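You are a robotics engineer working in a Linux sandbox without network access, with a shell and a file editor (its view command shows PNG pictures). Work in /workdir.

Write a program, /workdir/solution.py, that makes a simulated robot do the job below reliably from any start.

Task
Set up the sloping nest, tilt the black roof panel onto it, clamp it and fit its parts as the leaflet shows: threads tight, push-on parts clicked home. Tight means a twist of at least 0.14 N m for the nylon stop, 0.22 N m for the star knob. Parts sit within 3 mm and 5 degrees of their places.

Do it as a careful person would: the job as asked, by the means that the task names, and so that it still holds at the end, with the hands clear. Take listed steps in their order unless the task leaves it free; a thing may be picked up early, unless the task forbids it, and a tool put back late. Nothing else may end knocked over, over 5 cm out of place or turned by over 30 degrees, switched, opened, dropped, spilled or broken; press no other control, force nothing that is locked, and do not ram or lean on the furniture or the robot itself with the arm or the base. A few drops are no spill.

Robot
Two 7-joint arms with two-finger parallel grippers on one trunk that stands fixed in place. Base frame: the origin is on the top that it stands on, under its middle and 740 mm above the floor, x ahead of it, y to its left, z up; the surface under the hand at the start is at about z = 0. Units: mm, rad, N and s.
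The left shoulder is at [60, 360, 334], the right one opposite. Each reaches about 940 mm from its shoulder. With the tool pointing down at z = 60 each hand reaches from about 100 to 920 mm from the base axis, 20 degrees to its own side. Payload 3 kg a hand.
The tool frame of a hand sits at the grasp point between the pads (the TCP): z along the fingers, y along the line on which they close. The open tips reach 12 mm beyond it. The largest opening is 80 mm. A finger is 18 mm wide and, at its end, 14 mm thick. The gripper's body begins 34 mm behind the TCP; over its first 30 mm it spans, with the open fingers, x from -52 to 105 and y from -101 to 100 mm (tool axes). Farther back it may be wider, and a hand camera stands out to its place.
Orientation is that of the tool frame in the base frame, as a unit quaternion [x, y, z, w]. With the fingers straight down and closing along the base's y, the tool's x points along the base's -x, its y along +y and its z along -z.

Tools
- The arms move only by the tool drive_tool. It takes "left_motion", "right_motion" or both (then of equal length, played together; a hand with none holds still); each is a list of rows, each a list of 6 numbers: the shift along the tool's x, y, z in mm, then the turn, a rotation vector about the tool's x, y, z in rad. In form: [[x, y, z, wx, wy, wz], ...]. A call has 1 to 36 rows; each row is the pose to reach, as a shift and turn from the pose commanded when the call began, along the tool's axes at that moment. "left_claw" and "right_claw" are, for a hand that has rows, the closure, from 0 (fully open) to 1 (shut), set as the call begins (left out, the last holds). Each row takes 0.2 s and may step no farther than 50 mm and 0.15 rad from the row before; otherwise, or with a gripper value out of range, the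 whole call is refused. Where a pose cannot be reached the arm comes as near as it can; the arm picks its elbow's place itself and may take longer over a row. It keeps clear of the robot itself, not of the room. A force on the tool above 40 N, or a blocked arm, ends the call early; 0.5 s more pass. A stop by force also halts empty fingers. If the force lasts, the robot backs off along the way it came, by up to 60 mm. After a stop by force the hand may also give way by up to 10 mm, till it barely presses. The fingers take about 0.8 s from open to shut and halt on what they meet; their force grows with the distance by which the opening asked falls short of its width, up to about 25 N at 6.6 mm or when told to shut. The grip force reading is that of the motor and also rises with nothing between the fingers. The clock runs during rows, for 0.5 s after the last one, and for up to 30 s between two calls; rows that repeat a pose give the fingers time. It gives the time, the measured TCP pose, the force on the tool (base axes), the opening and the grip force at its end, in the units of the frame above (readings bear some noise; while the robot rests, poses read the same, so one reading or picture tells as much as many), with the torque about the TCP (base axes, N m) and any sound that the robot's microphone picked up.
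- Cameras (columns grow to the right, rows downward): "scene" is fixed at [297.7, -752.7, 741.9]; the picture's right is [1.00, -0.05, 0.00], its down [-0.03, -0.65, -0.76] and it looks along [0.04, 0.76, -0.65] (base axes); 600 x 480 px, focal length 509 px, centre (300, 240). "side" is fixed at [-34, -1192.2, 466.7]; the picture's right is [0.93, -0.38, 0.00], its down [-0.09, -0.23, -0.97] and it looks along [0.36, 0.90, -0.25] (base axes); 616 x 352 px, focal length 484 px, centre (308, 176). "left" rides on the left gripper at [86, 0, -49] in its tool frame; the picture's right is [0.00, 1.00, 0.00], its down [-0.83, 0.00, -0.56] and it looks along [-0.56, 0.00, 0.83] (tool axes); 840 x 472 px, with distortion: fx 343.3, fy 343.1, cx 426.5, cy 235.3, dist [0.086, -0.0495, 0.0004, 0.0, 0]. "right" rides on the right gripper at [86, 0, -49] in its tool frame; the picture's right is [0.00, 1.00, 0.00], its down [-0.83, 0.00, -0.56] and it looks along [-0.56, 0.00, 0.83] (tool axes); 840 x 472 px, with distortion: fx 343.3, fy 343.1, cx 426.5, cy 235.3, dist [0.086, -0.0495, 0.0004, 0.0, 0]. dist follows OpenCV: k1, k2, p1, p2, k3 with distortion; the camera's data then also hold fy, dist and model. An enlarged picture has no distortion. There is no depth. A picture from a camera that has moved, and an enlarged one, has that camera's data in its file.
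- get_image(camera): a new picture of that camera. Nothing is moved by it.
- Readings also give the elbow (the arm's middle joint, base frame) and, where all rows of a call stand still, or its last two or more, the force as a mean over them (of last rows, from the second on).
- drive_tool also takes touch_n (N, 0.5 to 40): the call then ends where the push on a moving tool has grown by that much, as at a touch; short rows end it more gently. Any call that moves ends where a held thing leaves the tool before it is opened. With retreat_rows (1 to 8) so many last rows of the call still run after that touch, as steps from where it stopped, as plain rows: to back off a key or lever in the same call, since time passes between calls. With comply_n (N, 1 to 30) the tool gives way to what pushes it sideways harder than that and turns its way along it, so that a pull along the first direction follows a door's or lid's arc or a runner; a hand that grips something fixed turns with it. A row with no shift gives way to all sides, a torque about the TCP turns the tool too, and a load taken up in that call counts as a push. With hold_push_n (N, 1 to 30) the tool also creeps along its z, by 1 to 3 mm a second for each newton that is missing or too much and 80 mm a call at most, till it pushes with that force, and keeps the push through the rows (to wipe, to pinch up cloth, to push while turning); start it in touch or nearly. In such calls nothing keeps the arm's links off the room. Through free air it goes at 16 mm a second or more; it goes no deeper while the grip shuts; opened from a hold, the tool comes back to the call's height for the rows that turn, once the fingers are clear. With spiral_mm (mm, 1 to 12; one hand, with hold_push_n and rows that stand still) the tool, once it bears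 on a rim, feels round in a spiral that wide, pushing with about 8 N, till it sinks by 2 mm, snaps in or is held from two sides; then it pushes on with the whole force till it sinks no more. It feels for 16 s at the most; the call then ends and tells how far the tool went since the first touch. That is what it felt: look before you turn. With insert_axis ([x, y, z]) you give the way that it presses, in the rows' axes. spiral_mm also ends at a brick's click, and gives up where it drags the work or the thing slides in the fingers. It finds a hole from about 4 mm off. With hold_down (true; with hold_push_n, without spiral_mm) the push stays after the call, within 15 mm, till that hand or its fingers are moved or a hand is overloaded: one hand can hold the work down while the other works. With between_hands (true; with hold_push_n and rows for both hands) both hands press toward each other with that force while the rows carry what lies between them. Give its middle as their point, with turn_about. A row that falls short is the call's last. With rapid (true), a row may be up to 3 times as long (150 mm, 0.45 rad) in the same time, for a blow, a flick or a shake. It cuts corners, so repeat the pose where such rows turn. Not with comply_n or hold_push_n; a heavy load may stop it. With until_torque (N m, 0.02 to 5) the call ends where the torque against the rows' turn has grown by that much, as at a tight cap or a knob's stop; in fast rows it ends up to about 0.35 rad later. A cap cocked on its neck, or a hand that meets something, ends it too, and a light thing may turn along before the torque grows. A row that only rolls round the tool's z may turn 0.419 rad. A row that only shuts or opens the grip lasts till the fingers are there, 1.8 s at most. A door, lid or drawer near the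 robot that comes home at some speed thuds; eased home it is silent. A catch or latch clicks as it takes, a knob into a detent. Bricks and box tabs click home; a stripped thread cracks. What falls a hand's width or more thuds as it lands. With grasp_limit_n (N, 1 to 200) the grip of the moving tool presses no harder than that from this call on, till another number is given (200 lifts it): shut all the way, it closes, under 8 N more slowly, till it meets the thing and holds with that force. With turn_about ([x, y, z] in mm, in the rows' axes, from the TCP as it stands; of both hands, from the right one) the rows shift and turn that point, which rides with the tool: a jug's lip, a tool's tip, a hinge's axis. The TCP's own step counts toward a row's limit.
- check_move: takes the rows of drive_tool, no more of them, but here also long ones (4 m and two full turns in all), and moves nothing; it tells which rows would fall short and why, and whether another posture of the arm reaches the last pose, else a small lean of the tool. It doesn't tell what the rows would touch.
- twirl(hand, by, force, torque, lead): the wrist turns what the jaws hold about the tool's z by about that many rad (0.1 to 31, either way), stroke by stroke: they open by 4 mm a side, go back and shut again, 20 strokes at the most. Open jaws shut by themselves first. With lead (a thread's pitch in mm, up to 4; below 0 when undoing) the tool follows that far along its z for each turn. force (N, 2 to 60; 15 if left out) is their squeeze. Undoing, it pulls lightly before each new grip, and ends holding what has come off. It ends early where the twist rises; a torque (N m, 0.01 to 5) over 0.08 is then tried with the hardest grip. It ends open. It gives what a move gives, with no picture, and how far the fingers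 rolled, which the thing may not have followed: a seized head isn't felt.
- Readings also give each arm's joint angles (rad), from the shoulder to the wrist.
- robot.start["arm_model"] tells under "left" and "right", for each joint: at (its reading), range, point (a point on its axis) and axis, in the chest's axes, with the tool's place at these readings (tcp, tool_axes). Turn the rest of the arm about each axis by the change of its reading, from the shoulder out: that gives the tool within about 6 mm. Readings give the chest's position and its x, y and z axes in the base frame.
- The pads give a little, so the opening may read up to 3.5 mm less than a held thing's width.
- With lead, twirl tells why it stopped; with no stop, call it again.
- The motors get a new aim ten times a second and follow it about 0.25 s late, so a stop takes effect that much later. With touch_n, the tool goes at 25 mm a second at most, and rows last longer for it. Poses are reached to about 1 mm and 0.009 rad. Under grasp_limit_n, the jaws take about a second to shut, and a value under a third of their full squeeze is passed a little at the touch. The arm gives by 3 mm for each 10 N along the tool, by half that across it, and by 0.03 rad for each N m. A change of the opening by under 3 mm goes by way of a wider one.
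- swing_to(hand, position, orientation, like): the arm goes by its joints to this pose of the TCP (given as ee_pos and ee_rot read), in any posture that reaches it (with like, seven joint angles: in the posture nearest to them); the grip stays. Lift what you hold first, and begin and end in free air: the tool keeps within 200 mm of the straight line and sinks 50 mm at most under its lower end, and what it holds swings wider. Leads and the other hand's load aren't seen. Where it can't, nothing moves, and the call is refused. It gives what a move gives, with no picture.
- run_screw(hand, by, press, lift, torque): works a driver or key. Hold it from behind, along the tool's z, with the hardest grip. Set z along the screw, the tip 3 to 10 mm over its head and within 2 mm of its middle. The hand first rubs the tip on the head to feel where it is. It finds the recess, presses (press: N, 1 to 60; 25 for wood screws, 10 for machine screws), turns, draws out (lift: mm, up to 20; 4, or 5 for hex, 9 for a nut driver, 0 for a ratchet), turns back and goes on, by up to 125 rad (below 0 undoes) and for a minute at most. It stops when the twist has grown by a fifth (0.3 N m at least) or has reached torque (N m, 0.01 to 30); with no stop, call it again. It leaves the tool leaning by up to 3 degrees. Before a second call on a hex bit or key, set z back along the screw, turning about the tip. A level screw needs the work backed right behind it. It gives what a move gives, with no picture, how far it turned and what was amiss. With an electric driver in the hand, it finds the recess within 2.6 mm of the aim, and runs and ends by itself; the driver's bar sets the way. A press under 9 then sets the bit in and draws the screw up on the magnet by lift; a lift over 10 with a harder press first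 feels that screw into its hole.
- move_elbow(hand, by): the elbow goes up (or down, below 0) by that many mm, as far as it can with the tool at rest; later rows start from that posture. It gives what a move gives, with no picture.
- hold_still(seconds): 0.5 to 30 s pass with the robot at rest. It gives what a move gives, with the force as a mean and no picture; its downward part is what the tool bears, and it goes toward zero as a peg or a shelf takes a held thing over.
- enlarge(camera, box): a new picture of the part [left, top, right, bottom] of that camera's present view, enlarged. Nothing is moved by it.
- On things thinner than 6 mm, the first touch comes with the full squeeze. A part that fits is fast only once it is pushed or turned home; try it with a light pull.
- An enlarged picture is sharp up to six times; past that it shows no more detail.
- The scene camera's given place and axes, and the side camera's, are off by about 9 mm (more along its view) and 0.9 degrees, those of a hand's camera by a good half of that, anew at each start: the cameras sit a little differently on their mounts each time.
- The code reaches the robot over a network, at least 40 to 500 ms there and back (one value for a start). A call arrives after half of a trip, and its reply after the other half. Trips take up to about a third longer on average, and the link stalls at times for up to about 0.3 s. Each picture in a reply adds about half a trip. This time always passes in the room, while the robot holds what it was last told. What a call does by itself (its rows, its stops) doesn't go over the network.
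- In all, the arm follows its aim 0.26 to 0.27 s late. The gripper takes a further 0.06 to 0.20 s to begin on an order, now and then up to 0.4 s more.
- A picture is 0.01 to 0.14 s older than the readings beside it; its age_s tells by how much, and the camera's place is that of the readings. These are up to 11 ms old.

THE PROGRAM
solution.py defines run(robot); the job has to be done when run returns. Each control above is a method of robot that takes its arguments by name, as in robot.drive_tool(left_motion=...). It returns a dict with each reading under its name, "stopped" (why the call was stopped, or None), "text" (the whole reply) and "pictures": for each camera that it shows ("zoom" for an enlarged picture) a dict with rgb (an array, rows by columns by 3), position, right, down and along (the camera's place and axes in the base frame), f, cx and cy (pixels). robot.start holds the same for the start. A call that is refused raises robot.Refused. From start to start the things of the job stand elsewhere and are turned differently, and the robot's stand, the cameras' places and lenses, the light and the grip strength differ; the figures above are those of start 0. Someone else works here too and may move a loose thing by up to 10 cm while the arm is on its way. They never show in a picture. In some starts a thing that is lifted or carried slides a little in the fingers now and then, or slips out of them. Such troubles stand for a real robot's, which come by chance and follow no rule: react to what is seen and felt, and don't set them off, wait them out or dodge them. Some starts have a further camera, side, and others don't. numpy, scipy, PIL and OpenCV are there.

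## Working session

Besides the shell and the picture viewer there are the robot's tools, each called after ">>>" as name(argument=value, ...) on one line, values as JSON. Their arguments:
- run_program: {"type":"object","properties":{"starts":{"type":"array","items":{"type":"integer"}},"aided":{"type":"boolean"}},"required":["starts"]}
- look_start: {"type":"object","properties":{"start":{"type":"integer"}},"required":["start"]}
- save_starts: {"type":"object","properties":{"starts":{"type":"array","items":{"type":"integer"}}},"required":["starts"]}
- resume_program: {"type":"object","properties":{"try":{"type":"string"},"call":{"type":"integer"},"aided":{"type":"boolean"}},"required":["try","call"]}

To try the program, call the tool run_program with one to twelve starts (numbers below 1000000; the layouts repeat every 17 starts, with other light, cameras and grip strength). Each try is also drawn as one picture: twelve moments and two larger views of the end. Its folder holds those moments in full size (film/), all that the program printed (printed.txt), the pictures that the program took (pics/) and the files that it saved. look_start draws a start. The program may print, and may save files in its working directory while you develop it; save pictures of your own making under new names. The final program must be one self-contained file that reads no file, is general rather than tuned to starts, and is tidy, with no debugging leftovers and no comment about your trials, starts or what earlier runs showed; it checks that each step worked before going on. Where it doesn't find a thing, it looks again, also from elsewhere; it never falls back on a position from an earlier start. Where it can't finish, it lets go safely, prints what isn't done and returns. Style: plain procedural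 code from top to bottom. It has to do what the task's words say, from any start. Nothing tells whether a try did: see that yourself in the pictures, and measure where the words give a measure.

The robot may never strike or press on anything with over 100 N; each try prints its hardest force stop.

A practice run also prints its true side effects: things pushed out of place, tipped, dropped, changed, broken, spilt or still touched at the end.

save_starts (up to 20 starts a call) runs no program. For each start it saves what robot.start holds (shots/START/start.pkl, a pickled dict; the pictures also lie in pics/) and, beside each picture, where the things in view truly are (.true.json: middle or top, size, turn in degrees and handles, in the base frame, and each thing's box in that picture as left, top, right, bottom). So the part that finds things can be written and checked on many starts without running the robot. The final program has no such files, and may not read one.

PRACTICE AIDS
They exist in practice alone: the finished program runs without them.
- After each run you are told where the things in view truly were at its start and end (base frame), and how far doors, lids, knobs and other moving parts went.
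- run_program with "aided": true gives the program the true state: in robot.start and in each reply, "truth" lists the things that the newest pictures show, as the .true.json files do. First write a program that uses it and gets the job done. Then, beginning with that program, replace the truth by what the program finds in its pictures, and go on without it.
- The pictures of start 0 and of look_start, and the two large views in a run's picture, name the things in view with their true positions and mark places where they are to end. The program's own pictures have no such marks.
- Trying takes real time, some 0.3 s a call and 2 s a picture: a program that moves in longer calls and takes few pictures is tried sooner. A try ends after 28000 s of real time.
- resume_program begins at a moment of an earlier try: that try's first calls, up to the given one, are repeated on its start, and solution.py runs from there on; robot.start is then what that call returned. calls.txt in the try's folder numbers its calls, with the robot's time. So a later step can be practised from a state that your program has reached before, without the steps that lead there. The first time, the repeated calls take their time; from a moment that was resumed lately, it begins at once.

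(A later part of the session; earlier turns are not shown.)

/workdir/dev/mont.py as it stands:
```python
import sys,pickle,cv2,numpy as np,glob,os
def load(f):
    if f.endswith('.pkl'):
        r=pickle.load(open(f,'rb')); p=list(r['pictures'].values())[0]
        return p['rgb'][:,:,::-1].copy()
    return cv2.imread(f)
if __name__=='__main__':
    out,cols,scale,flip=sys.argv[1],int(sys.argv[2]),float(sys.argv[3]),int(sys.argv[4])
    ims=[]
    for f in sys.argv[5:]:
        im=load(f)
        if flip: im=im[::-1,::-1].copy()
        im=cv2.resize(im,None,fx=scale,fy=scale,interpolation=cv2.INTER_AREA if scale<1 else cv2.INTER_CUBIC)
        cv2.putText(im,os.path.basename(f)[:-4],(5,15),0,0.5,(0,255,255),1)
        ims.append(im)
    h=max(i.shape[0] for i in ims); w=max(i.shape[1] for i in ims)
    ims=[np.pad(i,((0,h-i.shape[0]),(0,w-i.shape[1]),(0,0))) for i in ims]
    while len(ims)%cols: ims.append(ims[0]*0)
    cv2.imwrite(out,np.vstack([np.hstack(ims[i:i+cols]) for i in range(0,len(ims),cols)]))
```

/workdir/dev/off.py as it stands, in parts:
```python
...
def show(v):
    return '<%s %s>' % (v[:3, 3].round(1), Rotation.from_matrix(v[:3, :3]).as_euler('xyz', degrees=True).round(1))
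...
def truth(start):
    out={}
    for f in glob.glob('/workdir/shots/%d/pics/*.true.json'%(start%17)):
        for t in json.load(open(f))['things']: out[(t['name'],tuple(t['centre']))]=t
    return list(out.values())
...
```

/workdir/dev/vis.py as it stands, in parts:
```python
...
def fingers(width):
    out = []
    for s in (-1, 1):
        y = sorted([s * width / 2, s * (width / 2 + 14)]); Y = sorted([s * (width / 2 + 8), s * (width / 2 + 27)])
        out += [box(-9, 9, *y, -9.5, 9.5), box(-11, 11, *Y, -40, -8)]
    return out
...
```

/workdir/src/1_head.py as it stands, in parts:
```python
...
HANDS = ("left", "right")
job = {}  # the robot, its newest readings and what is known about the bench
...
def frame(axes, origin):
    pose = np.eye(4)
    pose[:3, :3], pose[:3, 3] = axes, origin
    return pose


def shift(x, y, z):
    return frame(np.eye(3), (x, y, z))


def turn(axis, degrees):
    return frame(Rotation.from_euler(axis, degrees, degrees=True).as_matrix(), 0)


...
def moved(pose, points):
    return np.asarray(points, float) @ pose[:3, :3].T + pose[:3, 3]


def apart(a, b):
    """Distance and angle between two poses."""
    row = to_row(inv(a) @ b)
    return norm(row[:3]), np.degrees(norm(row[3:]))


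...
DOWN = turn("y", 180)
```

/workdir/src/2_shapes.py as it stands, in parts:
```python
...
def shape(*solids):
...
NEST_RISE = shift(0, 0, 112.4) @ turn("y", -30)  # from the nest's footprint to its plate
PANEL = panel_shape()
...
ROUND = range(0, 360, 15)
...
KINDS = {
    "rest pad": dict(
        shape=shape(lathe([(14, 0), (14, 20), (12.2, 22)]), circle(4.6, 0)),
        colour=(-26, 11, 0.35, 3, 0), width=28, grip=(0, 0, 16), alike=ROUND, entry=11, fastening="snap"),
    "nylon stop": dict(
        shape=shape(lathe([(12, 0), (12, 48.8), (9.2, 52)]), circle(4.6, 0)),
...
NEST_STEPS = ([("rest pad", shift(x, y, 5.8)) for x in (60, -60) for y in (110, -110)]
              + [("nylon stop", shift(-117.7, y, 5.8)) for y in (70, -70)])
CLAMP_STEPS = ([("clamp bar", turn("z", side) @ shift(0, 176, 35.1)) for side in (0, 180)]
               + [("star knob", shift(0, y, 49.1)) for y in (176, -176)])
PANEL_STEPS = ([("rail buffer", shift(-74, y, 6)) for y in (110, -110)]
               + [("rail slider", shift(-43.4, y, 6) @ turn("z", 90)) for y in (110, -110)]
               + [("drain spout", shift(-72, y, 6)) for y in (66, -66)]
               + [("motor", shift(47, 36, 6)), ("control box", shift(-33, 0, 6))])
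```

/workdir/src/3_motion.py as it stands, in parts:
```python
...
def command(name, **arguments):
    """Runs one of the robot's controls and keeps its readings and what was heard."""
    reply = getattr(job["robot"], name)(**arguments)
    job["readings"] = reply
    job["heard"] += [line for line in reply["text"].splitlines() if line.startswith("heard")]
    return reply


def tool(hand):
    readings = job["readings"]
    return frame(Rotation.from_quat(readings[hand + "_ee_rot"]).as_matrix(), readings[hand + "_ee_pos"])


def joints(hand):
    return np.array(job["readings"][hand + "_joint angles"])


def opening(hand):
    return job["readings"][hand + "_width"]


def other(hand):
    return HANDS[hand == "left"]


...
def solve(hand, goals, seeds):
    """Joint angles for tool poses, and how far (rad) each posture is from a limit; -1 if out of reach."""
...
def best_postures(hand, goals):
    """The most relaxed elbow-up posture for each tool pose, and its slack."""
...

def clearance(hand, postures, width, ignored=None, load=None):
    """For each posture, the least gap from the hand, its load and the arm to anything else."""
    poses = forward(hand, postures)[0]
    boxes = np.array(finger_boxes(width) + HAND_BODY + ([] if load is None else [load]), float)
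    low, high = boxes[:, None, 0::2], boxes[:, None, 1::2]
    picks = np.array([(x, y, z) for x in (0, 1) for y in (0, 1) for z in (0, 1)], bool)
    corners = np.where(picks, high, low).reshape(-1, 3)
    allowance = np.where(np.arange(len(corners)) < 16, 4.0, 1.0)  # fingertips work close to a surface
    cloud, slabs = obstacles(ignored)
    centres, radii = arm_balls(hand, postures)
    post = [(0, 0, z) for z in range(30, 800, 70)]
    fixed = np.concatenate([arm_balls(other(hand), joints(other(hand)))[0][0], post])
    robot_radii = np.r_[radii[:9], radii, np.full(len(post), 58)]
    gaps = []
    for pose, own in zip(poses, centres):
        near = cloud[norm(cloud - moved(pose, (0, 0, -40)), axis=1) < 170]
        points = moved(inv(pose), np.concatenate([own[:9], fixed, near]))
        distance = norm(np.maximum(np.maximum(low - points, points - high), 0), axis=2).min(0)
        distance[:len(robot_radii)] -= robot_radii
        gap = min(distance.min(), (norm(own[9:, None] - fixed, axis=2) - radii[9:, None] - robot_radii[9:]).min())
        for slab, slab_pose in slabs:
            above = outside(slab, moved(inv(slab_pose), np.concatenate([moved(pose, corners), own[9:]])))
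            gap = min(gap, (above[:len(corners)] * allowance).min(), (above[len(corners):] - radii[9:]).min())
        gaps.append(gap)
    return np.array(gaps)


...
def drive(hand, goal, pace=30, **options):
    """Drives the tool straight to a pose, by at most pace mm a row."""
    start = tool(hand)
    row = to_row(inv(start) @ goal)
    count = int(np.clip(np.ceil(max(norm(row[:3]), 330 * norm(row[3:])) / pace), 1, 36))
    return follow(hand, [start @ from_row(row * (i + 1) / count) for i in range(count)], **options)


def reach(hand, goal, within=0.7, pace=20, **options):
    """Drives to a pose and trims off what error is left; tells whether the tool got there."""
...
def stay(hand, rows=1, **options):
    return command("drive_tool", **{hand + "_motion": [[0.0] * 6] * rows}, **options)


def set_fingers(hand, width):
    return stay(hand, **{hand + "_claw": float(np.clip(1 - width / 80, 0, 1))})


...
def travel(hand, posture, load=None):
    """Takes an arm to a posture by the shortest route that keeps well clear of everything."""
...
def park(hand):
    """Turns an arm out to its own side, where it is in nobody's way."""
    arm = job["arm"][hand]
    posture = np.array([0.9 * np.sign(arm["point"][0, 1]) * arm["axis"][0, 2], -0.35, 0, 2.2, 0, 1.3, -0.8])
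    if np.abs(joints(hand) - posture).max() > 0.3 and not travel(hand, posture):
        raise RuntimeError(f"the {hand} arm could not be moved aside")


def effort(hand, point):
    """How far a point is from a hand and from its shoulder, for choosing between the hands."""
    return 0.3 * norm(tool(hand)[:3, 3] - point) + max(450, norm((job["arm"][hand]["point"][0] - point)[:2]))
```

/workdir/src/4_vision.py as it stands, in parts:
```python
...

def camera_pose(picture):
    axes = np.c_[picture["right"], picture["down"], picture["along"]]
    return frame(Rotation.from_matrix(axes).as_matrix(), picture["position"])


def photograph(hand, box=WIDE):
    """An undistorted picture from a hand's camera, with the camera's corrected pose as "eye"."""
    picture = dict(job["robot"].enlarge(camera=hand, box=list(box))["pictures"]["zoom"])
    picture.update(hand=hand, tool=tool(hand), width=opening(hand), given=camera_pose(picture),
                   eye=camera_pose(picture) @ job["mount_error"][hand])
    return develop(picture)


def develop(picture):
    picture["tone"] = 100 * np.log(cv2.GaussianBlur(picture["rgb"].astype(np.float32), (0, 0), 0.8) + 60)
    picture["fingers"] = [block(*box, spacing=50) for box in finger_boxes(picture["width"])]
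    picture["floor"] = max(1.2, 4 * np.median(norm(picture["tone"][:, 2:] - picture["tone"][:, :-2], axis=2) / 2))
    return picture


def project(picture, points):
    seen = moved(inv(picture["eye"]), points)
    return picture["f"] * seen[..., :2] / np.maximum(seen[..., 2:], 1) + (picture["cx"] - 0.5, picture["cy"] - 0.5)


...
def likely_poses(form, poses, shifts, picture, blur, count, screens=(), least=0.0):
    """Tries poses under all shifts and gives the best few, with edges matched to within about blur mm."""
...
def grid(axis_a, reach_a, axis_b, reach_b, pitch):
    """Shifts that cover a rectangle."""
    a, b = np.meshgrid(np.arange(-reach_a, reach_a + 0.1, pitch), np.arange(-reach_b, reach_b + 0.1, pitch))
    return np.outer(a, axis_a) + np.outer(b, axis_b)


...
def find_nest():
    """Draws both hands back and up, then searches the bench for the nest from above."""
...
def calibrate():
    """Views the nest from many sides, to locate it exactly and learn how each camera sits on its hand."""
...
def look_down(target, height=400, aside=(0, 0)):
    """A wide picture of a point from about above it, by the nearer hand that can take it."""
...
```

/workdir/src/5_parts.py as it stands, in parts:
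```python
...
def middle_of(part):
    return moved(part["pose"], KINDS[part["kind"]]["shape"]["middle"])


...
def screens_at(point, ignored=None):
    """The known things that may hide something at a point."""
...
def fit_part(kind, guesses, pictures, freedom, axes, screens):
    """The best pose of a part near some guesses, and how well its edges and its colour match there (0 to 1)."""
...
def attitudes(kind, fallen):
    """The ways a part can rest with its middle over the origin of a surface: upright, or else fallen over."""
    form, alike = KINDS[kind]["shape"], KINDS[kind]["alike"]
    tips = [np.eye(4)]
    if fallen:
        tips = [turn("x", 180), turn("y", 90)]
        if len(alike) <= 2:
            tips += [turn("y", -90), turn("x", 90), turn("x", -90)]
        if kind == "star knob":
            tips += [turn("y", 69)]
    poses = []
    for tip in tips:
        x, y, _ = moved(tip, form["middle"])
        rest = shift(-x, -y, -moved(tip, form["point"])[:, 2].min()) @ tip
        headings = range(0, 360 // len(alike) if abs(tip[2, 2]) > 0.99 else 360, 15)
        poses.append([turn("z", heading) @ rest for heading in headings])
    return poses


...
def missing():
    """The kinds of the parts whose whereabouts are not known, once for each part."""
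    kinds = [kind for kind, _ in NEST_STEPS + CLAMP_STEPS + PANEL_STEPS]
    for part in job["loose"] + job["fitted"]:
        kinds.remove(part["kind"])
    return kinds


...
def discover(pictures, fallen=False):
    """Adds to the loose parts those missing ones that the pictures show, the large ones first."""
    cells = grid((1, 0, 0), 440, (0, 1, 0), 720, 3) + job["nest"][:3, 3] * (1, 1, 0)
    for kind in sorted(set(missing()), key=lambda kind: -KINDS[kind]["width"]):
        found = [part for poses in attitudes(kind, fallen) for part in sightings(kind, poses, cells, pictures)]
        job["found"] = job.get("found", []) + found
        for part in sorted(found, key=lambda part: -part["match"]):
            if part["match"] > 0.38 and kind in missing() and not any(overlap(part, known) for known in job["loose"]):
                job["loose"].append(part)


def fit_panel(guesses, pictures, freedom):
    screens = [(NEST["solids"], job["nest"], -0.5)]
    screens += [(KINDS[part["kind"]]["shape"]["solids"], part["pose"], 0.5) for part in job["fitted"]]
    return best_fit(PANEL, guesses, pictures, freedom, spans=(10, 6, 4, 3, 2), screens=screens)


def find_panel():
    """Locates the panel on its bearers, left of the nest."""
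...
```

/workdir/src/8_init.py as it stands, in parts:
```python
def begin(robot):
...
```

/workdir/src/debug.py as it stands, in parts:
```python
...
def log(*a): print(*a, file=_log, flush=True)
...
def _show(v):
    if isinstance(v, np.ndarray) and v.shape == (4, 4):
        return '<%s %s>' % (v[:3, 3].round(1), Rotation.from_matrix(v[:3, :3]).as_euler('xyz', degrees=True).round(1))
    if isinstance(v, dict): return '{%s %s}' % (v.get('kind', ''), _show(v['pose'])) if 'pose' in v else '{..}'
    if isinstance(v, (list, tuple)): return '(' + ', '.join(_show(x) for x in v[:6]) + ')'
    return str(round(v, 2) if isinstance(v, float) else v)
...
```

```bash
cd /workdir && python - <<'EOF'
s=open('src/5_parts.py').read()
s=s.replace("abs(tip[2, 2]) > 0.99 else 360, 15)","abs(tip[2, 2]) > 0.99 else 360, 5 if kind == \"motor\" else 10)")
s=s.replace('''        job["found"] = job.get("found", []) + found
''','')
s=s.replace('''def fit_panel(''','''def survey():
    """Looks over the bench for the missing parts: from high up, then from nearer and from other sides."""
    nest = job["nest"][:3, 3] * (1, 1, 0)
    usual = [(-190, 130), (-190, -130), (-190, -390), (-20, -400), (130, -350)]
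    wider = [(-230, 300), (-60, 420), (130, 380), (-300, 0), (-60, -580), (250, -480)]
    pictures = []
    for places, height, aside in ((usual, 400, (0, 0)), (usual, 300, (-30, -60)), (wider, 400, (0, 0))):
        if missing():
            pictures += filter(None, [look_down(nest + (x, y, 0), height, aside) for x, y in places])
            discover(pictures)
            discover(pictures, fallen=True)


def fit_panel(''')
open('src/5_parts.py','w').write(s)

s=open('src/4_vision.py').read()
a=s.index('WIDE = '); b=s.index('def camera_pose')
s=s[:a]+s[b:]
a=s.index('def photograph'); b=s.index('def develop')
s=s[:a]+'''def photograph(hand, around=None):
    """An undistorted picture from a hand, wide or around some points, with the camera's corrected pose as "eye"."""
    lens = job["robot"].start["pictures"][hand]
    full = np.array(lens["rgb"].shape[1::-1])
    size, centre = 0.86 * full, (full[0] / 2, 0)
    if around is not None:
        pixels = project(dict(lens, eye=tool(hand) @ job["mount"][hand] @ job["mount_error"][hand]), around)
        size = full * np.clip(((np.ptp(pixels, axis=0) + 90) / full).max(), 0.5, 1)
        centre = (pixels.min(0) + pixels.max(0)) / 2
    corner = np.clip(centre - size / 2, 0, full - size)
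    box = [int(value) for value in (*corner, *(corner + size))]
    picture = dict(job["robot"].enlarge(camera=hand, box=box)["pictures"]["zoom"])
    picture.update(hand=hand, tool=tool(hand), width=opening(hand), given=camera_pose(picture),
                   eye=camera_pose(picture) @ job["mount_error"][hand])
    return develop(picture)


'''+s[b:]
open('src/4_vision.py','w').write(s)

s=open('src/3_motion.py').read()
s=s.replace('''def clearance(hand, postures, width, ignored=None, load=None):
    """For each posture, the least gap from the hand, its load and the arm to anything else."""''','''def clearance(hand, postures, width, ignored=None, load=None, tips=1.0):
    """For each posture, the least gap from the hand, its load and the arm to anything else.

    Gaps at the fingertips count tips times as much, for work close to a surface.
    """''')
s=s.replace('''    allowance = np.where(np.arange(len(corners)) < 16, 4.0, 1.0)  # fingertips work close to a surface
''','''    allowance = np.where(np.arange(len(boxes)) < 2, tips, 1.0)
''')
s=s.replace('''distance = norm(np.maximum(np.maximum(low - points, points - high), 0), axis=2).min(0)
        distance[:len(robot_radii)] -= robot_radii
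        gap = min(distance.min(), (norm(own[9:, None] - fixed, axis=2) - radii[9:, None] - robot_radii[9:]).min())''','''distance = norm(np.maximum(np.maximum(low - points, points - high), 0), axis=2)
        distance[:, :len(robot_radii)] -= robot_radii
        gap = min((distance.min(1) * allowance).min(),
                  (norm(own[9:, None] - fixed, axis=2) - radii[9:, None] - robot_radii[9:]).min())''')
s=s.replace("(above[:len(corners)] * allowance).min()","(above[:len(corners)] * allowance.repeat(8)).min()")
open('src/3_motion.py','w').write(s)
EOF
cat > src/6_handling.py <<'EOF'
# ---------------------------------------------------------------- planning a grasp

HOVER = 70  # how far short of a part or its place the hand stops to look
SPARE = 12  # how much wider than a part the fingers open


def back(pose, distance):
    """A tool pose drawn back along the fingers."""
    return pose @ shift(0, 0, -distance)


def approaches(hand, goals, width, ignored=None):
    """For tool poses: the posture that hovers before each, and how good the way in is (-inf if barred)."""
    hovers, slack = best_postures(hand, [back(goal, HOVER) for goal in goals])
    finals, final_slack = solve(hand, goals, hovers)
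    slack, merit = np.minimum(slack, final_slack), np.full(len(goals), -np.inf)
    for i in np.flatnonzero(slack > 0.06):
        gap = clearance(hand, np.linspace(finals[i], hovers[i], 4), width, ignored, tips=3).min()
        if gap > 5:
            merit[i] = -8 / min(gap, 20) - 0.15 / min(slack[i], 0.5) - 0.05 * np.abs(hovers[i] - joints(hand)).max()
    return hovers, merit


def grasp_on(kind, yaw=0, tilt=0):
    """The tool's pose in the frame of a part that it holds."""
    return shift(*KINDS[kind]["grip"]) @ turn("z", 90 + yaw) @ turn("y", 180 + tilt)


def plan_direct(part, place):
    """The best way to take a part straight from above and bring it to its place: merit, hand, grasp, posture."""
    kind, plans = part["kind"], [(-np.inf,)]
    alike, width = KINDS[kind]["alike"], KINDS[kind]["width"] + SPARE
    yaws = sorted({(yaw + flip) % 360 for yaw in alike for flip in (0, 180)})
    grasps = [grasp_on(kind, yaw) for yaw in yaws]
    for hand in HANDS if part["pose"][2, 2] > 0.7 else ():
        postures, taking = approaches(hand, [part["pose"] @ grasp for grasp in grasps], width, part)
        if taking.max() > -np.inf:
            placing = approaches(hand, [place @ grasp for grasp in grasps], width, part)[1]
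            for yaw, grasp, posture, merit in zip(yaws, grasps, postures, taking):
                merit += max(placing[yaws.index((yaw + step) % 360)] for step in alike)
                plans.append((merit - effort(hand, place[:3, 3]) / 1000, hand, grasp, posture))
    return max(plans, key=lambda plan: plan[0])


# ---------------------------------------------------------------- taking and carrying a part

def forget(part):
    job["loose"] = [known for known in job["loose"] if known is not part]


def confirm(part, picture):
    """Corrects a loose part's pose from a near picture; tells whether it is still there."""
    form, screens = KINDS[part["kind"]]["shape"], screens_at(middle_of(part), part)
    pivot = shift(*middle_of(part))
    spin = 0 if KINDS[part["kind"]]["alike"] is ROUND and abs(part["pose"][2, 2]) > 0.99 else 12
    poses = [pivot @ turn("z", angle) @ inv(pivot) @ part["pose"] for angle in range(-spin, spin + 1, 3)]
    guesses = likely_poses(form, poses, grid((1, 0, 0), 8, (0, 1, 0), 8, 0.8), picture, 0.8, 2, screens)
    pose, match = fit_part(part["kind"], guesses + [part["pose"]], [picture], (3, 3, 0.02, 0.02, 0.02, spin / 2 + 0.01),
                           np.eye(4), screens)
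    if match > 0.45:
        part["pose"] = pose
    return match > 0.45


def holds(hand, width):
    return width - 4 < opening(hand) < width + 4


def pick(part, hand, grasp, posture, width):
    """Takes a loose part and lifts it; tells whether it is in the hand. Either way it is no longer listed."""
    park(other(hand))
    if not travel(hand, posture):
        return False
    set_fingers(hand, width + SPARE)
    there = confirm(part, photograph(hand))
    forget(part)
    if not there:
        return False
    goal = part["pose"] @ grasp
    reach(hand, back(goal, 36))
    if not drive(hand, goal, 5, touch_n=6)["stopped"] and reach(hand, goal, 0.5):
        set_fingers(hand, 0)
        if not holds(hand, width):
            set_fingers(hand, opening(hand) + SPARE)
    gripped = job["readings"][hand + "_grip_force"] > 8
    drive(hand, shift(0, 0, 4) @ back(goal, HOVER), 12)
    return gripped and holds(hand, width)


def load_box(kind, held):
    points = moved(held, KINDS[kind]["shape"]["cloud"])
    return np.c_[points.min(0), points.max(0)].ravel()


def in_hand(hand, kind, expected):
    """A held part's pose in the tool's frame as the hand's camera shows it, or None."""
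    form, now = KINDS[kind]["shape"], tool(hand)
    picture = photograph(hand, moved(now @ expected, form["cloud"]))
    poses = [now @ turn("y", tilt) @ expected for tilt in range(-24, 25, 4)]
    guesses = likely_poses(form, poses, grid(now[:3, 0], 12, now[:3, 2], 12, 0.75), picture, 0.6, 3)
    pose, match = fit_part(kind, guesses + [now @ expected], [picture], (2, 0.5, 2, 0.5, 4, 0.5), now, [])
    return inv(now) @ pose if match > 0.4 else None


def carry(hand, kind, held, place):
    """Brings a held part over its place; gives the place turned as the part will go in, or None."""
    places = [place @ turn("z", step) for step in KINDS[kind]["alike"]]
    postures, merit = approaches(hand, [option @ inv(held) for option in places], KINDS[kind]["width"] + SPARE)
    if len(places) == 2:
        merit -= [apart(option, tool(hand) @ held)[1] / 90 for option in places]
    for i in np.argsort(-merit)[:3]:
        if merit[i] > -np.inf and travel(hand, postures[i], load_box(kind, held)):
            return places[i]
    return None


# ---------------------------------------------------------------- fitting a part

def height_over(place, pose):
    return (inv(place) @ pose)[2, 3]


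def insert(hand, kind, place, held):
    """Lowers a held part into its place and pushes it home."""
    spec, axis = KINDS[kind], (-held[:3, 2]).tolist()
    reach(hand, place @ shift(0, 0, spec["entry"] + 3) @ inv(held), 0.4)
    job["heard"] = []
    drive(hand, place @ shift(0, 0, -2) @ inv(held), 2, touch_n=4)
    log('   h touch', height_over(place, tool(hand) @ held), (inv(place) @ tool(hand) @ held)[:2, 3])
    if spec["fastening"] or height_over(place, tool(hand) @ held) > 1.5:
        stay(hand, 8, hold_push_n=10, insert_axis=axis)
        log('   h push', height_over(place, tool(hand) @ held))
    if spec["fastening"] == "snap" and not job["heard"]:
        stay(hand, 8, hold_push_n=22, insert_axis=axis)
        log('   h push2', height_over(place, tool(hand) @ held))
    if height_over(place, tool(hand) @ held) > (7 if spec["fastening"] == "thread" else 2):
        stay(hand, 4, hold_push_n=20, spiral_mm=4, insert_axis=axis)
        log('   h spiral', height_over(place, tool(hand) @ held), (inv(place) @ tool(hand) @ held)[:2, 3])
    if spec["fastening"] == "thread":
        for _ in range(4):
            reply = command("twirl", hand=hand, by=31, force=20, torque=spec["torque"], lead=1.5)
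            log('   h twirl', height_over(place, tool(hand) @ held), reply["text"][-400:])
            if "rose to the torque" in reply["text"]:
                break


def seated(hand, kind, place):
    """Where a picture shows a part at its place, and how well."""
    form = KINDS[kind]["shape"]
    picture, screens = photograph(hand, moved(place, form["cloud"])), screens_at(place[:3, 3])
    spins = range(0, 60, 6) if kind == "star knob" else (0,)
    guesses = likely_poses(form, [place @ turn("z", spin) for spin in spins], np.outer(np.arange(-1, 12, 0.5), place[:3, 2]),
                           picture, 0.8, 2, screens)
    pose, match = fit_part(kind, guesses, [picture], (0.5, 0.5, 3, 1, 1, 3), place, screens)
    log('   seated', kind, _show(inv(place) @ pose) if match else None, match)
    print(kind, _show(inv(place) @ pose) if match else None, round(match, 2), job["heard"])
    return pose, match


def fit(kind, place):
    for _ in range(4):
        if not any(part["kind"] == kind for part in job["loose"]):
            survey()
        plans = [(plan_direct(part, place), part) for part in job["loose"] if part["kind"] == kind]
        plan, part = max(plans, key=lambda entry: entry[0][0])
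        if plan[0] == -np.inf:
            raise RuntimeError("no plan for " + kind)
        _, hand, grasp, posture = plan
        if not pick(part, hand, grasp, posture, KINDS[kind]["width"]):
            print('pick failed', kind)
            continue
        turned = carry(hand, kind, inv(grasp), place)
        if not holds(hand, KINDS[kind]["width"]):
            print('lost', kind)
            continue
        held = in_hand(hand, kind, inv(grasp))
        log('   in hand', _show(grasp @ held) if held is not None else None)
        insert(hand, kind, turned, inv(grasp) if held is None else held)
        set_fingers(hand, KINDS[kind]["width"] + SPARE)
        drive(hand, back(tool(hand), 50), 12)
        seated(hand, kind, turned)
        drive(hand, back(tool(hand), 30))
        job["fitted"].append(dict(kind=kind, pose=turned))
        return


# ---------------------------------------------------------------- the panel

PANEL_PLACE = shift(-0.7, 0, 27.8)
# One finger on the motor's dowel and one on the high edge: the firm hold that is nearest to the panel's middle.
PANEL_GRASP = shift(44, 19, 6.3) @ turn("y", 6) @ turn("z", -90) @ DOWN @ shift(0, 30.5, -12)
PANEL_WIDTH = 61


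def view_panel():
    """Measures the panel's pose from two sides."""
    middle = job["panel"][:3, 3]
    pictures = [look_down(middle, 290, (-110, y)) for y in (70, -70)]
    pictures = [picture for picture in pictures if picture]
    pose, support = fit_panel([job["panel"]], pictures, (5, 5, 5, 2, 2, 2))
    print('panel', _show(inv(job["nest"]) @ pose), round(support, 2))
    job["panel"] = pose


def place_panel():
    hand, place = "left", job["nest"] @ PANEL_PLACE
    park("right")
    options = []
    for grasp in (PANEL_GRASP, PANEL_GRASP @ turn("z", 180)):
        posture, slack = best_postures(hand, [back(job["panel"] @ grasp, HOVER)])
        final, final_slack = solve(hand, [place @ grasp], posture)
        log('   panel option', posture, slack, final, final_slack)
        options.append((min(slack[0], final_slack[0]), grasp, posture[0]))
    _, grasp, posture = max(options, key=lambda option: option[0])
    travel(hand, posture)
    set_fingers(hand, PANEL_WIDTH + 10)
    start, support = fit_panel([job["panel"]], [photograph(hand)], (2, 2, 1, 0.3, 0.3, 1))
    reach(hand, back(start @ grasp, 15), 0.4)
    drive(hand, back(start @ grasp, -2), 1.5, touch_n=2.5)
    log('   panel touch', _show(inv(start @ grasp) @ tool(hand)))
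    set_fingers(hand, 0)
    job["panel"] = None
    drive(hand, shift(0, 0, 15) @ start @ grasp, 3)
    aside = job["nest"] @ shift(3, 400, 80)
    drive(hand, frame(start[:3, :3], (*aside[:2, 3], 110)) @ grasp, 10)
    drive(hand, aside @ grasp, 18)
    drive(hand, job["nest"] @ shift(3, 0, 80) @ grasp, 14)
    pose, support = fit_panel([tool(hand) @ inv(grasp)], [photograph(hand, moved(tool(hand) @ inv(grasp), PANEL["cloud"]))], (2, 2, 2, 2, 2, 2))
    log('   panel in hand', _show(grasp @ inv(tool(hand)) @ pose), support)
    grasp = inv(pose) @ tool(hand)
    reach(hand, place @ shift(3, 0, 36) @ grasp, 0.4)
    drive(hand, place @ shift(2.5, 0, 4) @ grasp, 3, touch_n=5)
    drive(hand, place @ shift(0.3, 0, 2) @ grasp, 1, touch_n=5)
    drive(hand, place @ shift(0, 0, -3) @ grasp, 1, touch_n=6)
    log('   panel down', _show(inv(place) @ tool(hand) @ inv(grasp)))
    set_fingers(hand, PANEL_WIDTH + 10)
    drive(hand, back(tool(hand), HOVER), 12)
    job["panel"] = place
    view_panel()


EOF
cat > src/t_all.py <<'EOF'
TRACE=['fit_part_','fit_panel','plan_direct','confirm','discover']
TRACE.remove('fit_part_')
def run(robot):
    begin(robot); find_nest(); calibrate(); find_panel(); survey()
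    print('missing',missing())
    for kind,place in NEST_STEPS: fit(kind,job['nest']@place)
    place_panel()
    for kind,place in CLAMP_STEPS: fit(kind,job['nest']@place)
    view_panel()
    for kind,place in PANEL_STEPS: fit(kind,job['panel']@place)
    view_panel()
    for hand in HANDS: park(hand)
EOF
cat > dev/t6.py <<'EOF'
exec(open('/workdir/dev/off.py').read().split("if __name__")[0])
import time
def parkq(hand):
    arm=job['arm'][hand]; return np.array([0.9 * np.sign(arm["point"][0, 1]) * arm["axis"][0, 2], -0.35, 0, 2.2, 0, 1.3, -0.8])
base=pickle.load(open('/workdir/dev/job2.pkl','rb'))
print(show(PANEL_GRASP),PANEL_GRASP[:3,1],PANEL_GRASP[:3,2])
for s in map(int,sys.argv[1:]):
    f='/workdir/dev/job%d.pkl'%s
    if os.path.exists(f): job.update(pickle.load(open(f,'rb')))
    else:
        job.update(base); T=truth(s); c=[t for t in T if 'panel' in t['name']][0]['centre']
        job['nest']=shift(c[0]+35,c[1]-355,0)@NEST_RISE; job['panel']=shift(c[0],c[1],35)@turn('z',90)
        job['loose']=[dict(kind=t['name'],pose=shift(*t['centre'][:2],0)@turn('z',t['yaw']+{'clamp bar':-90,'star knob':30}.get(t['name'],0))) for t in T if t['name'] in KINDS]
    job['fitted']=[]
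    for h in HANDS: job['readings'][h+'_joint angles']=parkq(h)
    out=[]; t0=time.time()
    for steps in (NEST_STEPS,CLAMP_STEPS,PANEL_STEPS):
        if steps is CLAMP_STEPS: job['panel']=job['nest']@PANEL_PLACE
        for kind,place in steps:
            place=(job['panel'] if steps is PANEL_STEPS else job['nest'])@place
            plans=[(plan_direct(part, place), part) for part in job["loose"] if part["kind"] == kind]
            job['fitted']=job['fitted']+[]
            if plans:
                plan,part=max(plans,key=lambda e:e[0][0]); forget(part)
                out.append('%s %s%.1f'%(kind.split()[-1][:3],plan[1][0].upper(),-plan[0]) if plan[0]>-np.inf else '%s NONE%s%s'%(kind,part['pose'][:2,3].round(),[approaches(h,[place@grasp_on(kind,y) for y in ROUND],KINDS[kind]['width']+SPARE)[1].max().round(1).item() for h in HANDS]))
            job['fitted'].append(dict(kind=kind,pose=place))
    print(s,job['nest'][:2,3].round(),' '.join(out),'%.0fs'%(time.time()-t0))
EOF
(python dev/t6.py 0 1 2 3 4 5 6 7 > /tmp/a.txt &  python dev/t6.py 8 9 10 11 12 13 14 15 16; wait; cat /tmp/a.txt)
```

```text
<[75.6 19.  15. ] [-174.    0.   90.]> [ 0.99  0.   -0.1 ] [-0.1  -0.   -0.99]
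8 [430. 150.] pad R2.9 rest pad NONE[156. 244.][-0.8, -0.8] rest pad NONE[289. 346.][-inf, -1.0] rest pad NONE[303. 115.][-1.0, -0.8] nylon stop NONE[199. 129.][-inf, -inf] sto R2.7 bar R4.5 bar L3.3 kno R3.2 kno L2.2 rail buffer NONE[ 396. -112.][-inf, -inf] rail buffer NONE[ 497. -106.][-1.4, -1.1] sli R3.2 sli L2.7 spo R3.7 drain spout NONE[ 456. -103.][-2.2, -1.5] mot R2.7 box R3.2 9s
9 [380. 100.] pad R2.7 pad R2.9 rest pad NONE[246. 161.][-inf, -0.9] rest pad NONE[204. 221.][-0.9, -1.0] nylon stop NONE[248. 114.][-inf, -0.8] nylon stop NONE[131.  56.][-inf, -inf] clamp bar NONE[ 139. -114.][-inf, -1.3] bar L3.1 star knob NONE[ 238. -108.][-inf, -0.8] kno L2.8 rail buffer NONE[ 360. -156.][-inf, -1.3] buf L2.8 rail slider NONE[ 414. -329.][-inf, -1.2] sli R2.9 drain spout NONE[ 407. -119.][-inf, -1.6] 6s
10 [380. 100.] pad R2.7 pad R2.6 rest pad NONE[197. 262.][-inf, -0.9] rest pad NONE[218. 155.][-0.9, -1.0] sto R3.0 nylon stop NONE[100.  39.][-inf, -inf] clamp bar NONE[ 197. -188.][-inf, -1.3] clamp bar NONE[ 192. -279.][-1.0, -1.6] star knob NONE[ 284. -162.][-inf, -0.8] kno L2.4 buf R3.6 rail buffer NONE[ 345. -127.][-1.3, -1.4] rail slider NONE[ 393. -289.][-inf, -1.2] sli L3.4 spo R3.6 6s
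11 [430.  50.] pad R2.7 pad R3.0 rest pad NONE[293. -45.][-inf, -0.8] rest pad NONE[301. 138.][-0.8, -1.1] nylon stop NONE[ 346. -168.][-inf, -0.8] sto L2.4 clamp bar NONE[ 251. -326.][-inf, -1.0] bar L3.1 star knob NONE[ 307. -322.][-inf, -0.8] star knob NONE[ 288. -217.][-0.8, -1.6] buf R3.9 buf L2.9 sli R3.0 sli L3.6 spo R3.5 spo L4.6 motor NONE[ 559. -184.][-1.0, -0.8] box R3.0 8s
12 [430. 100.] pad R2.7 rest pad NONE[216. 299.][-0.8, -0.8] rest pad NONE[295. 214.][-inf, -0.8] rest pad NONE[295.   7.][-0.8, -0.9] sto R4.3 nylon stop NONE[301. 101.][-1.1, -0.8] clamp bar NONE[177. -83.][-inf, -1.0] clamp bar NONE[ 212. -210.][-1.0, -1.3] kno R3.6 kno L2.4 rail buffer NONE[299. -64.][-inf, -1.1] buf L3.5 sli R2.9 sli R3.1 drain spout NONE[ 438. -130.][-inf, -1.6] 8s
13 [430. 100.] pad R2.8 rest pad NONE[259. 308.][-0.8, -0.8] rest pad NONE[288. 223.][-inf, -0.8] rest pad NONE[290. 117.][-0.8, -0.9] sto R2.5 sto R2.7 clamp bar NONE[293. -59.][-inf, -1.0] bar L3.4 star knob NONE[ 221. -137.][-inf, -0.8] kno L2.4 buf R4.1 buf L2.7 sli R3.0 sli R3.1 spo R3.9 7s
14 [380. 200.] rest pad NONE[210. 306.][-inf, -0.8] rest pad NONE[219. 411.][-1.1, -0.8] rest pad NONE[222. 237.][-inf, -inf] rest pad NONE[139. 253.][-1.9, -0.8] nylon stop NONE[188. 122.][-inf, -inf] sto R2.6 clamp bar NONE[ 75. -55.][-inf, -1.9] bar L3.1 star knob NONE[176.  29.][-inf, -inf] kno L2.4 rail buffer NONE[342. -87.][-inf, -inf] rail buffer NONE[317. -22.][-inf, -1.1] rail slider NONE[ 294. -167.][-inf, -inf] sli L4.6 drain spout NONE[263. -32.][-inf, -inf] spo R3.4 motor NONE[561. -68.][-inf, -0.9] box R3.6 10s
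15 [430. 100.] pad R2.8 pad R2.5 pad R3.3 rest pad NONE[191. 245.][-0.8, -0.9] sto R2.4 sto R2.4 clamp bar NONE[ 234. -130.][-inf, -1.0] clamp bar NONE[ 201. -259.][-1.0, -1.3] star knob NONE[ 297. -154.][-inf, -0.8] kno L2.4 rail buffer NONE[ 408. -151.][-inf, -1.1] rail buffer NONE[ 481. -146.][-1.2, -1.3] sli R2.9 sli L2.7 drain spout NONE[ 344. -132.][-inf, -1.6] 7s
16 [430.  50.] pad R2.7 pad R2.7 rest pad NONE[291. 171.][-inf, -0.8] rest pad NONE[299.  97.][-0.8, -1.0] sto R3.0 sto L2.4 clamp bar NONE[ 265. -193.][-inf, -1.0] bar L3.2 star knob NONE[ 268. -121.][-inf, -0.8] star knob NONE[ 330. -217.][-0.8, -1.6] buf R3.4 rail buffer NONE[ 378. -184.][-1.1, -1.6] rail slider NONE[ 308. -300.][-inf, -1.1] rail slider NONE[ 365. -393.][-1.1, -1.4] spo R4.1 7s
<[75.6 19.  15. ] [-174.    0.   90.]> [ 0.99  0.   -0.1 ] [-0.1  -0.   -0.99]
0 [430.  50.] pad R2.7 pad R2.5 pad R2.7 rest pad NONE[295. 133.][-0.8, -1.0] sto R2.9 sto L2.4 clamp bar NONE[ 194. -102.][-inf, -1.0] clamp bar NONE[ 252. -316.][-1.0, -1.7] star knob NONE[ 319. -200.][-inf, -0.8] kno L2.5 rail buffer NONE[ 508. -207.][-inf, -1.1] buf L2.7 sli R3.2 sli L2.7 spo R3.8 8s
1 [380. 200.] pad R3.3 rest pad NONE[211. 398.][-1.1, -0.8] rest pad NONE[220. 224.][-inf, -inf] rest pad NONE[220. 304.][-1.9, -0.8] nylon stop NONE[217.  85.][-inf, -inf] nylon stop NONE[118. 103.][-inf, -0.8] clamp bar NONE[138. -42.][-inf, -2.0] bar R3.4 star knob NONE[269. -56.][-inf, -inf] kno L2.4 rail buffer NONE[ 320. -119.][-inf, -inf] rail buffer NONE[319. -24.][-inf, -1.1] rail slider NONE[ 351. -264.][-inf, -inf] sli L4.6 drain spout NONE[366. -61.][-inf, -inf] drain spout NONE[457. -16.][-inf, -1.5] mot R3.5 box R3.2 8s
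2 [430.  50.] pad R2.7 rest pad NONE[268. 241.][-0.8, -0.8] rest pad NONE[296.  88.][-2.9, -0.8] rest pad NONE[259.  36.][-0.8, -1.0] sto R2.6 sto L2.5 clamp bar NONE[ 192. -256.][-inf, -1.0] bar L3.1 star knob NONE[221. -99.][-inf, -0.8] kno L2.5 buf R3.5 rail buffer NONE[ 302. -145.][-1.1, -1.6] rail slider NONE[ 298. -380.][-inf, -1.1] sli L2.6 drain spout NONE[ 477. -174.][-3.5, -1.6] drain spout NONE[ 378. -179.][-1.5, -1.6] motor NONE[ 575. -239.][-1.0, -0.8] box R2.9 9s
3 [430. 150.] rest pad NONE[269. 257.][-1.7, -0.8] rest pad NONE[174. 295.][-0.8, -0.8] rest pad NONE[298. 137.][-inf, -1.0] rest pad NONE[301. 198.][-1.0, -0.8] nylon stop NONE[195.  35.][-inf, -inf] sto R2.4 clamp bar NONE[236. -79.][-inf, -1.0] clamp bar NONE[295. -51.][-1.0, -1.1] kno R3.4 kno L2.2 rail buffer NONE[ 403. -180.][-inf, -inf] rail buffer NONE[384. -90.][-1.4, -1.1] sli R3.2 sli L2.7 spo R3.7 drain spout NONE[528. -85.][-2.2, -1.5] motor NONE[ 589. -137.][-1.5, -0.9] box R3.1 9s
4 [380. 100.] pad R2.7 pad R4.1 rest pad NONE[239. 164.][-inf, -0.9] rest pad NONE[248.  77.][-0.9, -1.0] sto R2.8 nylon stop NONE[154. -70.][-inf, -inf] clamp bar NONE[ 172. -146.][-inf, -1.3] clamp bar NONE[ 213. -265.][-1.0, -1.6] star knob NONE[225. -65.][-inf, -0.8] kno L2.5 rail buffer NONE[ 307. -122.][-inf, -1.3] rail buffer NONE[ 434. -147.][-1.3, -1.4] rail slider NONE[ 370. -251.][-inf, -1.2] sli L2.7 spo R3.6 8s
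5 [430.  50.] pad R2.7 rest pad NONE[272. 196.][-0.8, -0.8] pad R3.3 rest pad NONE[288.  62.][-0.8, -1.0] sto R2.5 sto L2.4 clamp bar NONE[ 228. -324.][-inf, -1.0] clamp bar NONE[ 297. -109.][-1.0, -1.7] star knob NONE[ 294. -190.][-inf, -0.8] kno L2.8 buf R4.9 rail buffer NONE[ 364. -182.][-1.1, -1.6] sli R3.0 sli L2.6 spo R4.5 drain spout NONE[ 452. -207.][-1.5, -1.6] mot R2.5 box R2.9 9s
6 [430. 150.] pad R2.8 pad R2.6 pad R3.5 rest pad NONE[285. 325.][-1.0, -0.8] nylon stop NONE[376. -66.][-inf, -inf] sto R2.7 bar R4.3 bar L3.0 kno R3.9 star knob NONE[290. -28.][-0.8, -0.9] rail buffer NONE[ 405. -104.][-inf, -inf] buf L3.0 rail slider NONE[ 251. -193.][-inf, -1.1] sli L2.8 spo R3.7 7s
7 [380. 200.] rest pad NONE[238. 339.][-inf, -0.8] rest pad NONE[202. 414.][-1.1, -0.8] rest pad NONE[174. 298.][-inf, -inf] rest pad NONE[238. 182.][-1.9, -0.8] nylon stop NONE[182.  28.][-inf, -inf] sto R2.5 clamp bar NONE[223. -52.][-inf, -1.9] clamp bar NONE[ 109. -100.][-1.2, -1.0] star knob NONE[ 188. -147.][-inf, -inf] star knob NONE[275. -36.][-1.0, -0.9] rail buffer NONE[360. -73.][-inf, -inf] buf R3.0 rail slider NONE[ 332. -187.][-inf, -inf] sli R2.8 drain spout NONE[308. -87.][-inf, -inf] drain spout NONE[317. -26.][-inf, -1.5] motor NONE[574. -83.][-inf, -0.9] box R3.4 9s
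```

```bash
cd /workdir && python - <<'EOF'
s=open('dev/t6.py').read()
a=s.index('for s in map'); b=s.index('    out=[]')
body=s[a:b].replace('for s in map(int,sys.argv[1:]):','def world(s):')
s=s[:a].replace("print(show(PANEL_GRASP),PANEL_GRASP[:3,1],PANEL_GRASP[:3,2])\n","")+body+"#MAIN\nfor s in map(int,sys.argv[1:]):\n    world(s)\n"+s[b:]
open('dev/t6.py','w').write(s)
EOF
cat > dev/t7.py <<'EOF'
exec(open('/workdir/dev/t6.py').read().split("#MAIN")[0])
print(base['arm']['right']['low'],base['arm']['right']['high'])
for s,xy in ((0,(508,-207)),(0,(194,-102)),(0,(319,-200)),(0,(252,-316)),(8,(156,244)),(2,(259,36)),(2,(575,-239)),(2,(298,-380)),(7,(202,414))):
    world(s); part=min(job['loose'],key=lambda p:norm(p['pose'][:2,3]-xy)); kind=part['kind']
    order=list(KINDS); job['loose']=[p for p in job['loose'] if order.index(p['kind'])>=order.index(kind)]
    alike=KINDS[kind]['alike']; yaws=sorted({(y+f)%360 for y in alike for f in (0,180)})[::1 if len(alike)<24 else 2]
    print(s,kind,xy)
    for h in HANDS:
        goals=[part['pose']@grasp_on(kind,y) for y in yaws]
        hv,sl=best_postures(h,[back(g,70) for g in goals]); fi,fs=solve(h,goals,hv)
        print('  ',h[0],' '.join('%.2f/%.2f/%.0f'%(a,b,clearance(h,np.linspace(f,v,4),KINDS[kind]['width']+12,part,tips=3).min()) if a>0 else '-' for a,b,f,v in zip(sl,fs,fi,hv)), hv[sl.argmax()])
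EOF
python dev/t7.py
```

```text
[-2.86 -1.73 -2.86  0.1  -2.86 -0.58 -3.65] [2.86 1.73 2.86 3.04 2.86 3.12 2.08]
0 rail buffer (508, -207)
   l 0.85/0.77/-4 0.40/0.44/-4 0.01/0.04/0 0.40/0.43/-1 0.84/0.77/0 0.90/0.78/-3 0.90/0.78/-4 0.90/0.78/-4 0.90/0.78/-5 0.90/0.78/-4 0.90/0.78/-5 0.90/0.78/-3 [ 0.91  0.82 -0.01  1.45  0.01  0.87 -1.84]
   r 0.55/0.59/-4 0.55/0.59/-4 0.55/0.59/-1 0.55/0.59/-1 0.55/0.59/0 0.55/0.59/-3 0.51/0.60/-5 0.09/0.42/-4 0.19/0.50/-5 0.55/0.60/-4 0.55/0.59/-5 0.55/0.59/-3 [ 0.48  0.23 -0.14  2.49  0.08  0.43  1.44]
0 clamp bar (194, -102)
   l 0.58/0.62/9 0.19/0.48/9 [ 1.24  0.29  0.04  2.46 -0.03  0.4  -0.54]
   r - - [ 1.26 -0.09 -0.2   3.04 -0.1   0.17 -3.28]
0 star knob (319, -200)
   l 0.83/0.87/-2 0.09/0.20/10 0.87/0.92/-3 1.08/1.03/-2 1.08/1.03/3 1.08/1.03/-3 [ 1.04  0.55  0.1   1.96 -0.09  0.64 -1.75]
   r 0.02/0.08/-2 0.02/0.08/10 0.02/0.08/-3 0.02/0.09/-2 - 0.02/0.11/-1 [ 0.44 -0.11  0.13  3.02  0.06  0.23  1.37]
0 clamp bar (252, -316)
   l 0.94/0.81/-5 0.55/0.59/0 [ 1.29  0.78  0.    1.56 -0.    0.8  -0.1 ]
   r - - [-1.25 -1.7  -1.49  3.04 -1.32  1.44 -3.65]
8 rest pad (156, 244)
   l - - - - - - - - - - - - [ 0.53 -1.73 -0.72  3.04 -0.66  1.63 -3.65]
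   r 1.06/1.02/-21 1.06/1.02/-21 1.06/1.02/-21 1.06/1.02/-21 1.06/1.02/-26 0.95/1.00/-21 0.52/0.62/-21 0.15/0.27/-28 0.34/0.44/-61 0.76/0.81/-31 1.06/1.02/-26 1.06/1.02/-21 [ 1.3   0.55  0.11  1.98 -0.1   0.61 -1.67]
2 rest pad (259, 36)
   l 0.03/0.38/-1 0.25/0.34/-3 0.25/0.32/-2 0.25/0.31/-2 0.25/0.31/-3 0.25/0.31/-2 0.25/0.31/0 0.25/0.31/-3 0.25/0.31/-2 0.25/0.31/0 0.25/0.34/-3 0.06/0.37/-2 [ 0.91  0.09  0.1   2.78 -0.04  0.27 -3.14]
   r 0.46/0.50/0 0.46/0.50/-3 0.46/0.50/-2 0.46/0.50/-2 0.46/0.51/-3 0.46/0.52/-2 0.20/0.55/-0 0.12/0.49/-3 0.46/0.52/-2 0.46/0.51/0 0.45/0.50/-3 0.46/0.50/-2 [ 1.29  0.21 -0.17  2.58  0.1   0.35  1.55]
2 motor (575, -239)
   l 0.03/-1.00/-21 0.03/-1.00/-21 [ 0.87  1.31 -0.01  0.58  0.01  1.25 -0.18]
   r 0.76/0.80/-16 0.76/0.81/-17 [ 0.34  0.39 -0.12  2.28  0.1   0.48  1.18]
2 rail slider (298, -380)
   l 0.50/0.43/1 0.50/0.43/-5 [ 1.26  1.04  0.    1.05 -0.    1.06 -2.06]
   r - - [ 0.05 -0.43 -0.3   3.04 -0.37  0.34 -2.83]
7 rest pad (202, 414)
   l - - - - - - - - - - - - [-2.86 -1.73  0.34  3.04  0.31  2.7  -1.58]
   r 0.39/0.29/-43 0.39/0.29/-43 0.39/0.29/-44 0.39/0.29/-44 0.39/0.29/-43 0.39/0.29/-41 0.38/0.28/-38 - 0.24/0.23/-61 0.39/0.29/-48 0.39/0.29/-44 0.39/0.29/-44 [ 1.39  1.12  0.    0.94 -0.    1.09 -0.15]
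```

```bash
cd /workdir && python dev/mont.py v/a.png 3 1 0 shots/0/pics/000_side.png shots/1/pics/000_side.png shots/1/pics/000_scene.png $(ls runs/010_start7/film/* | tail -2) shots/5/pics/000_scene.png; ls runs/010_start7/film/ | tail -3
```

```text
09_75s.png
10_81s.png
11_84s.png
```

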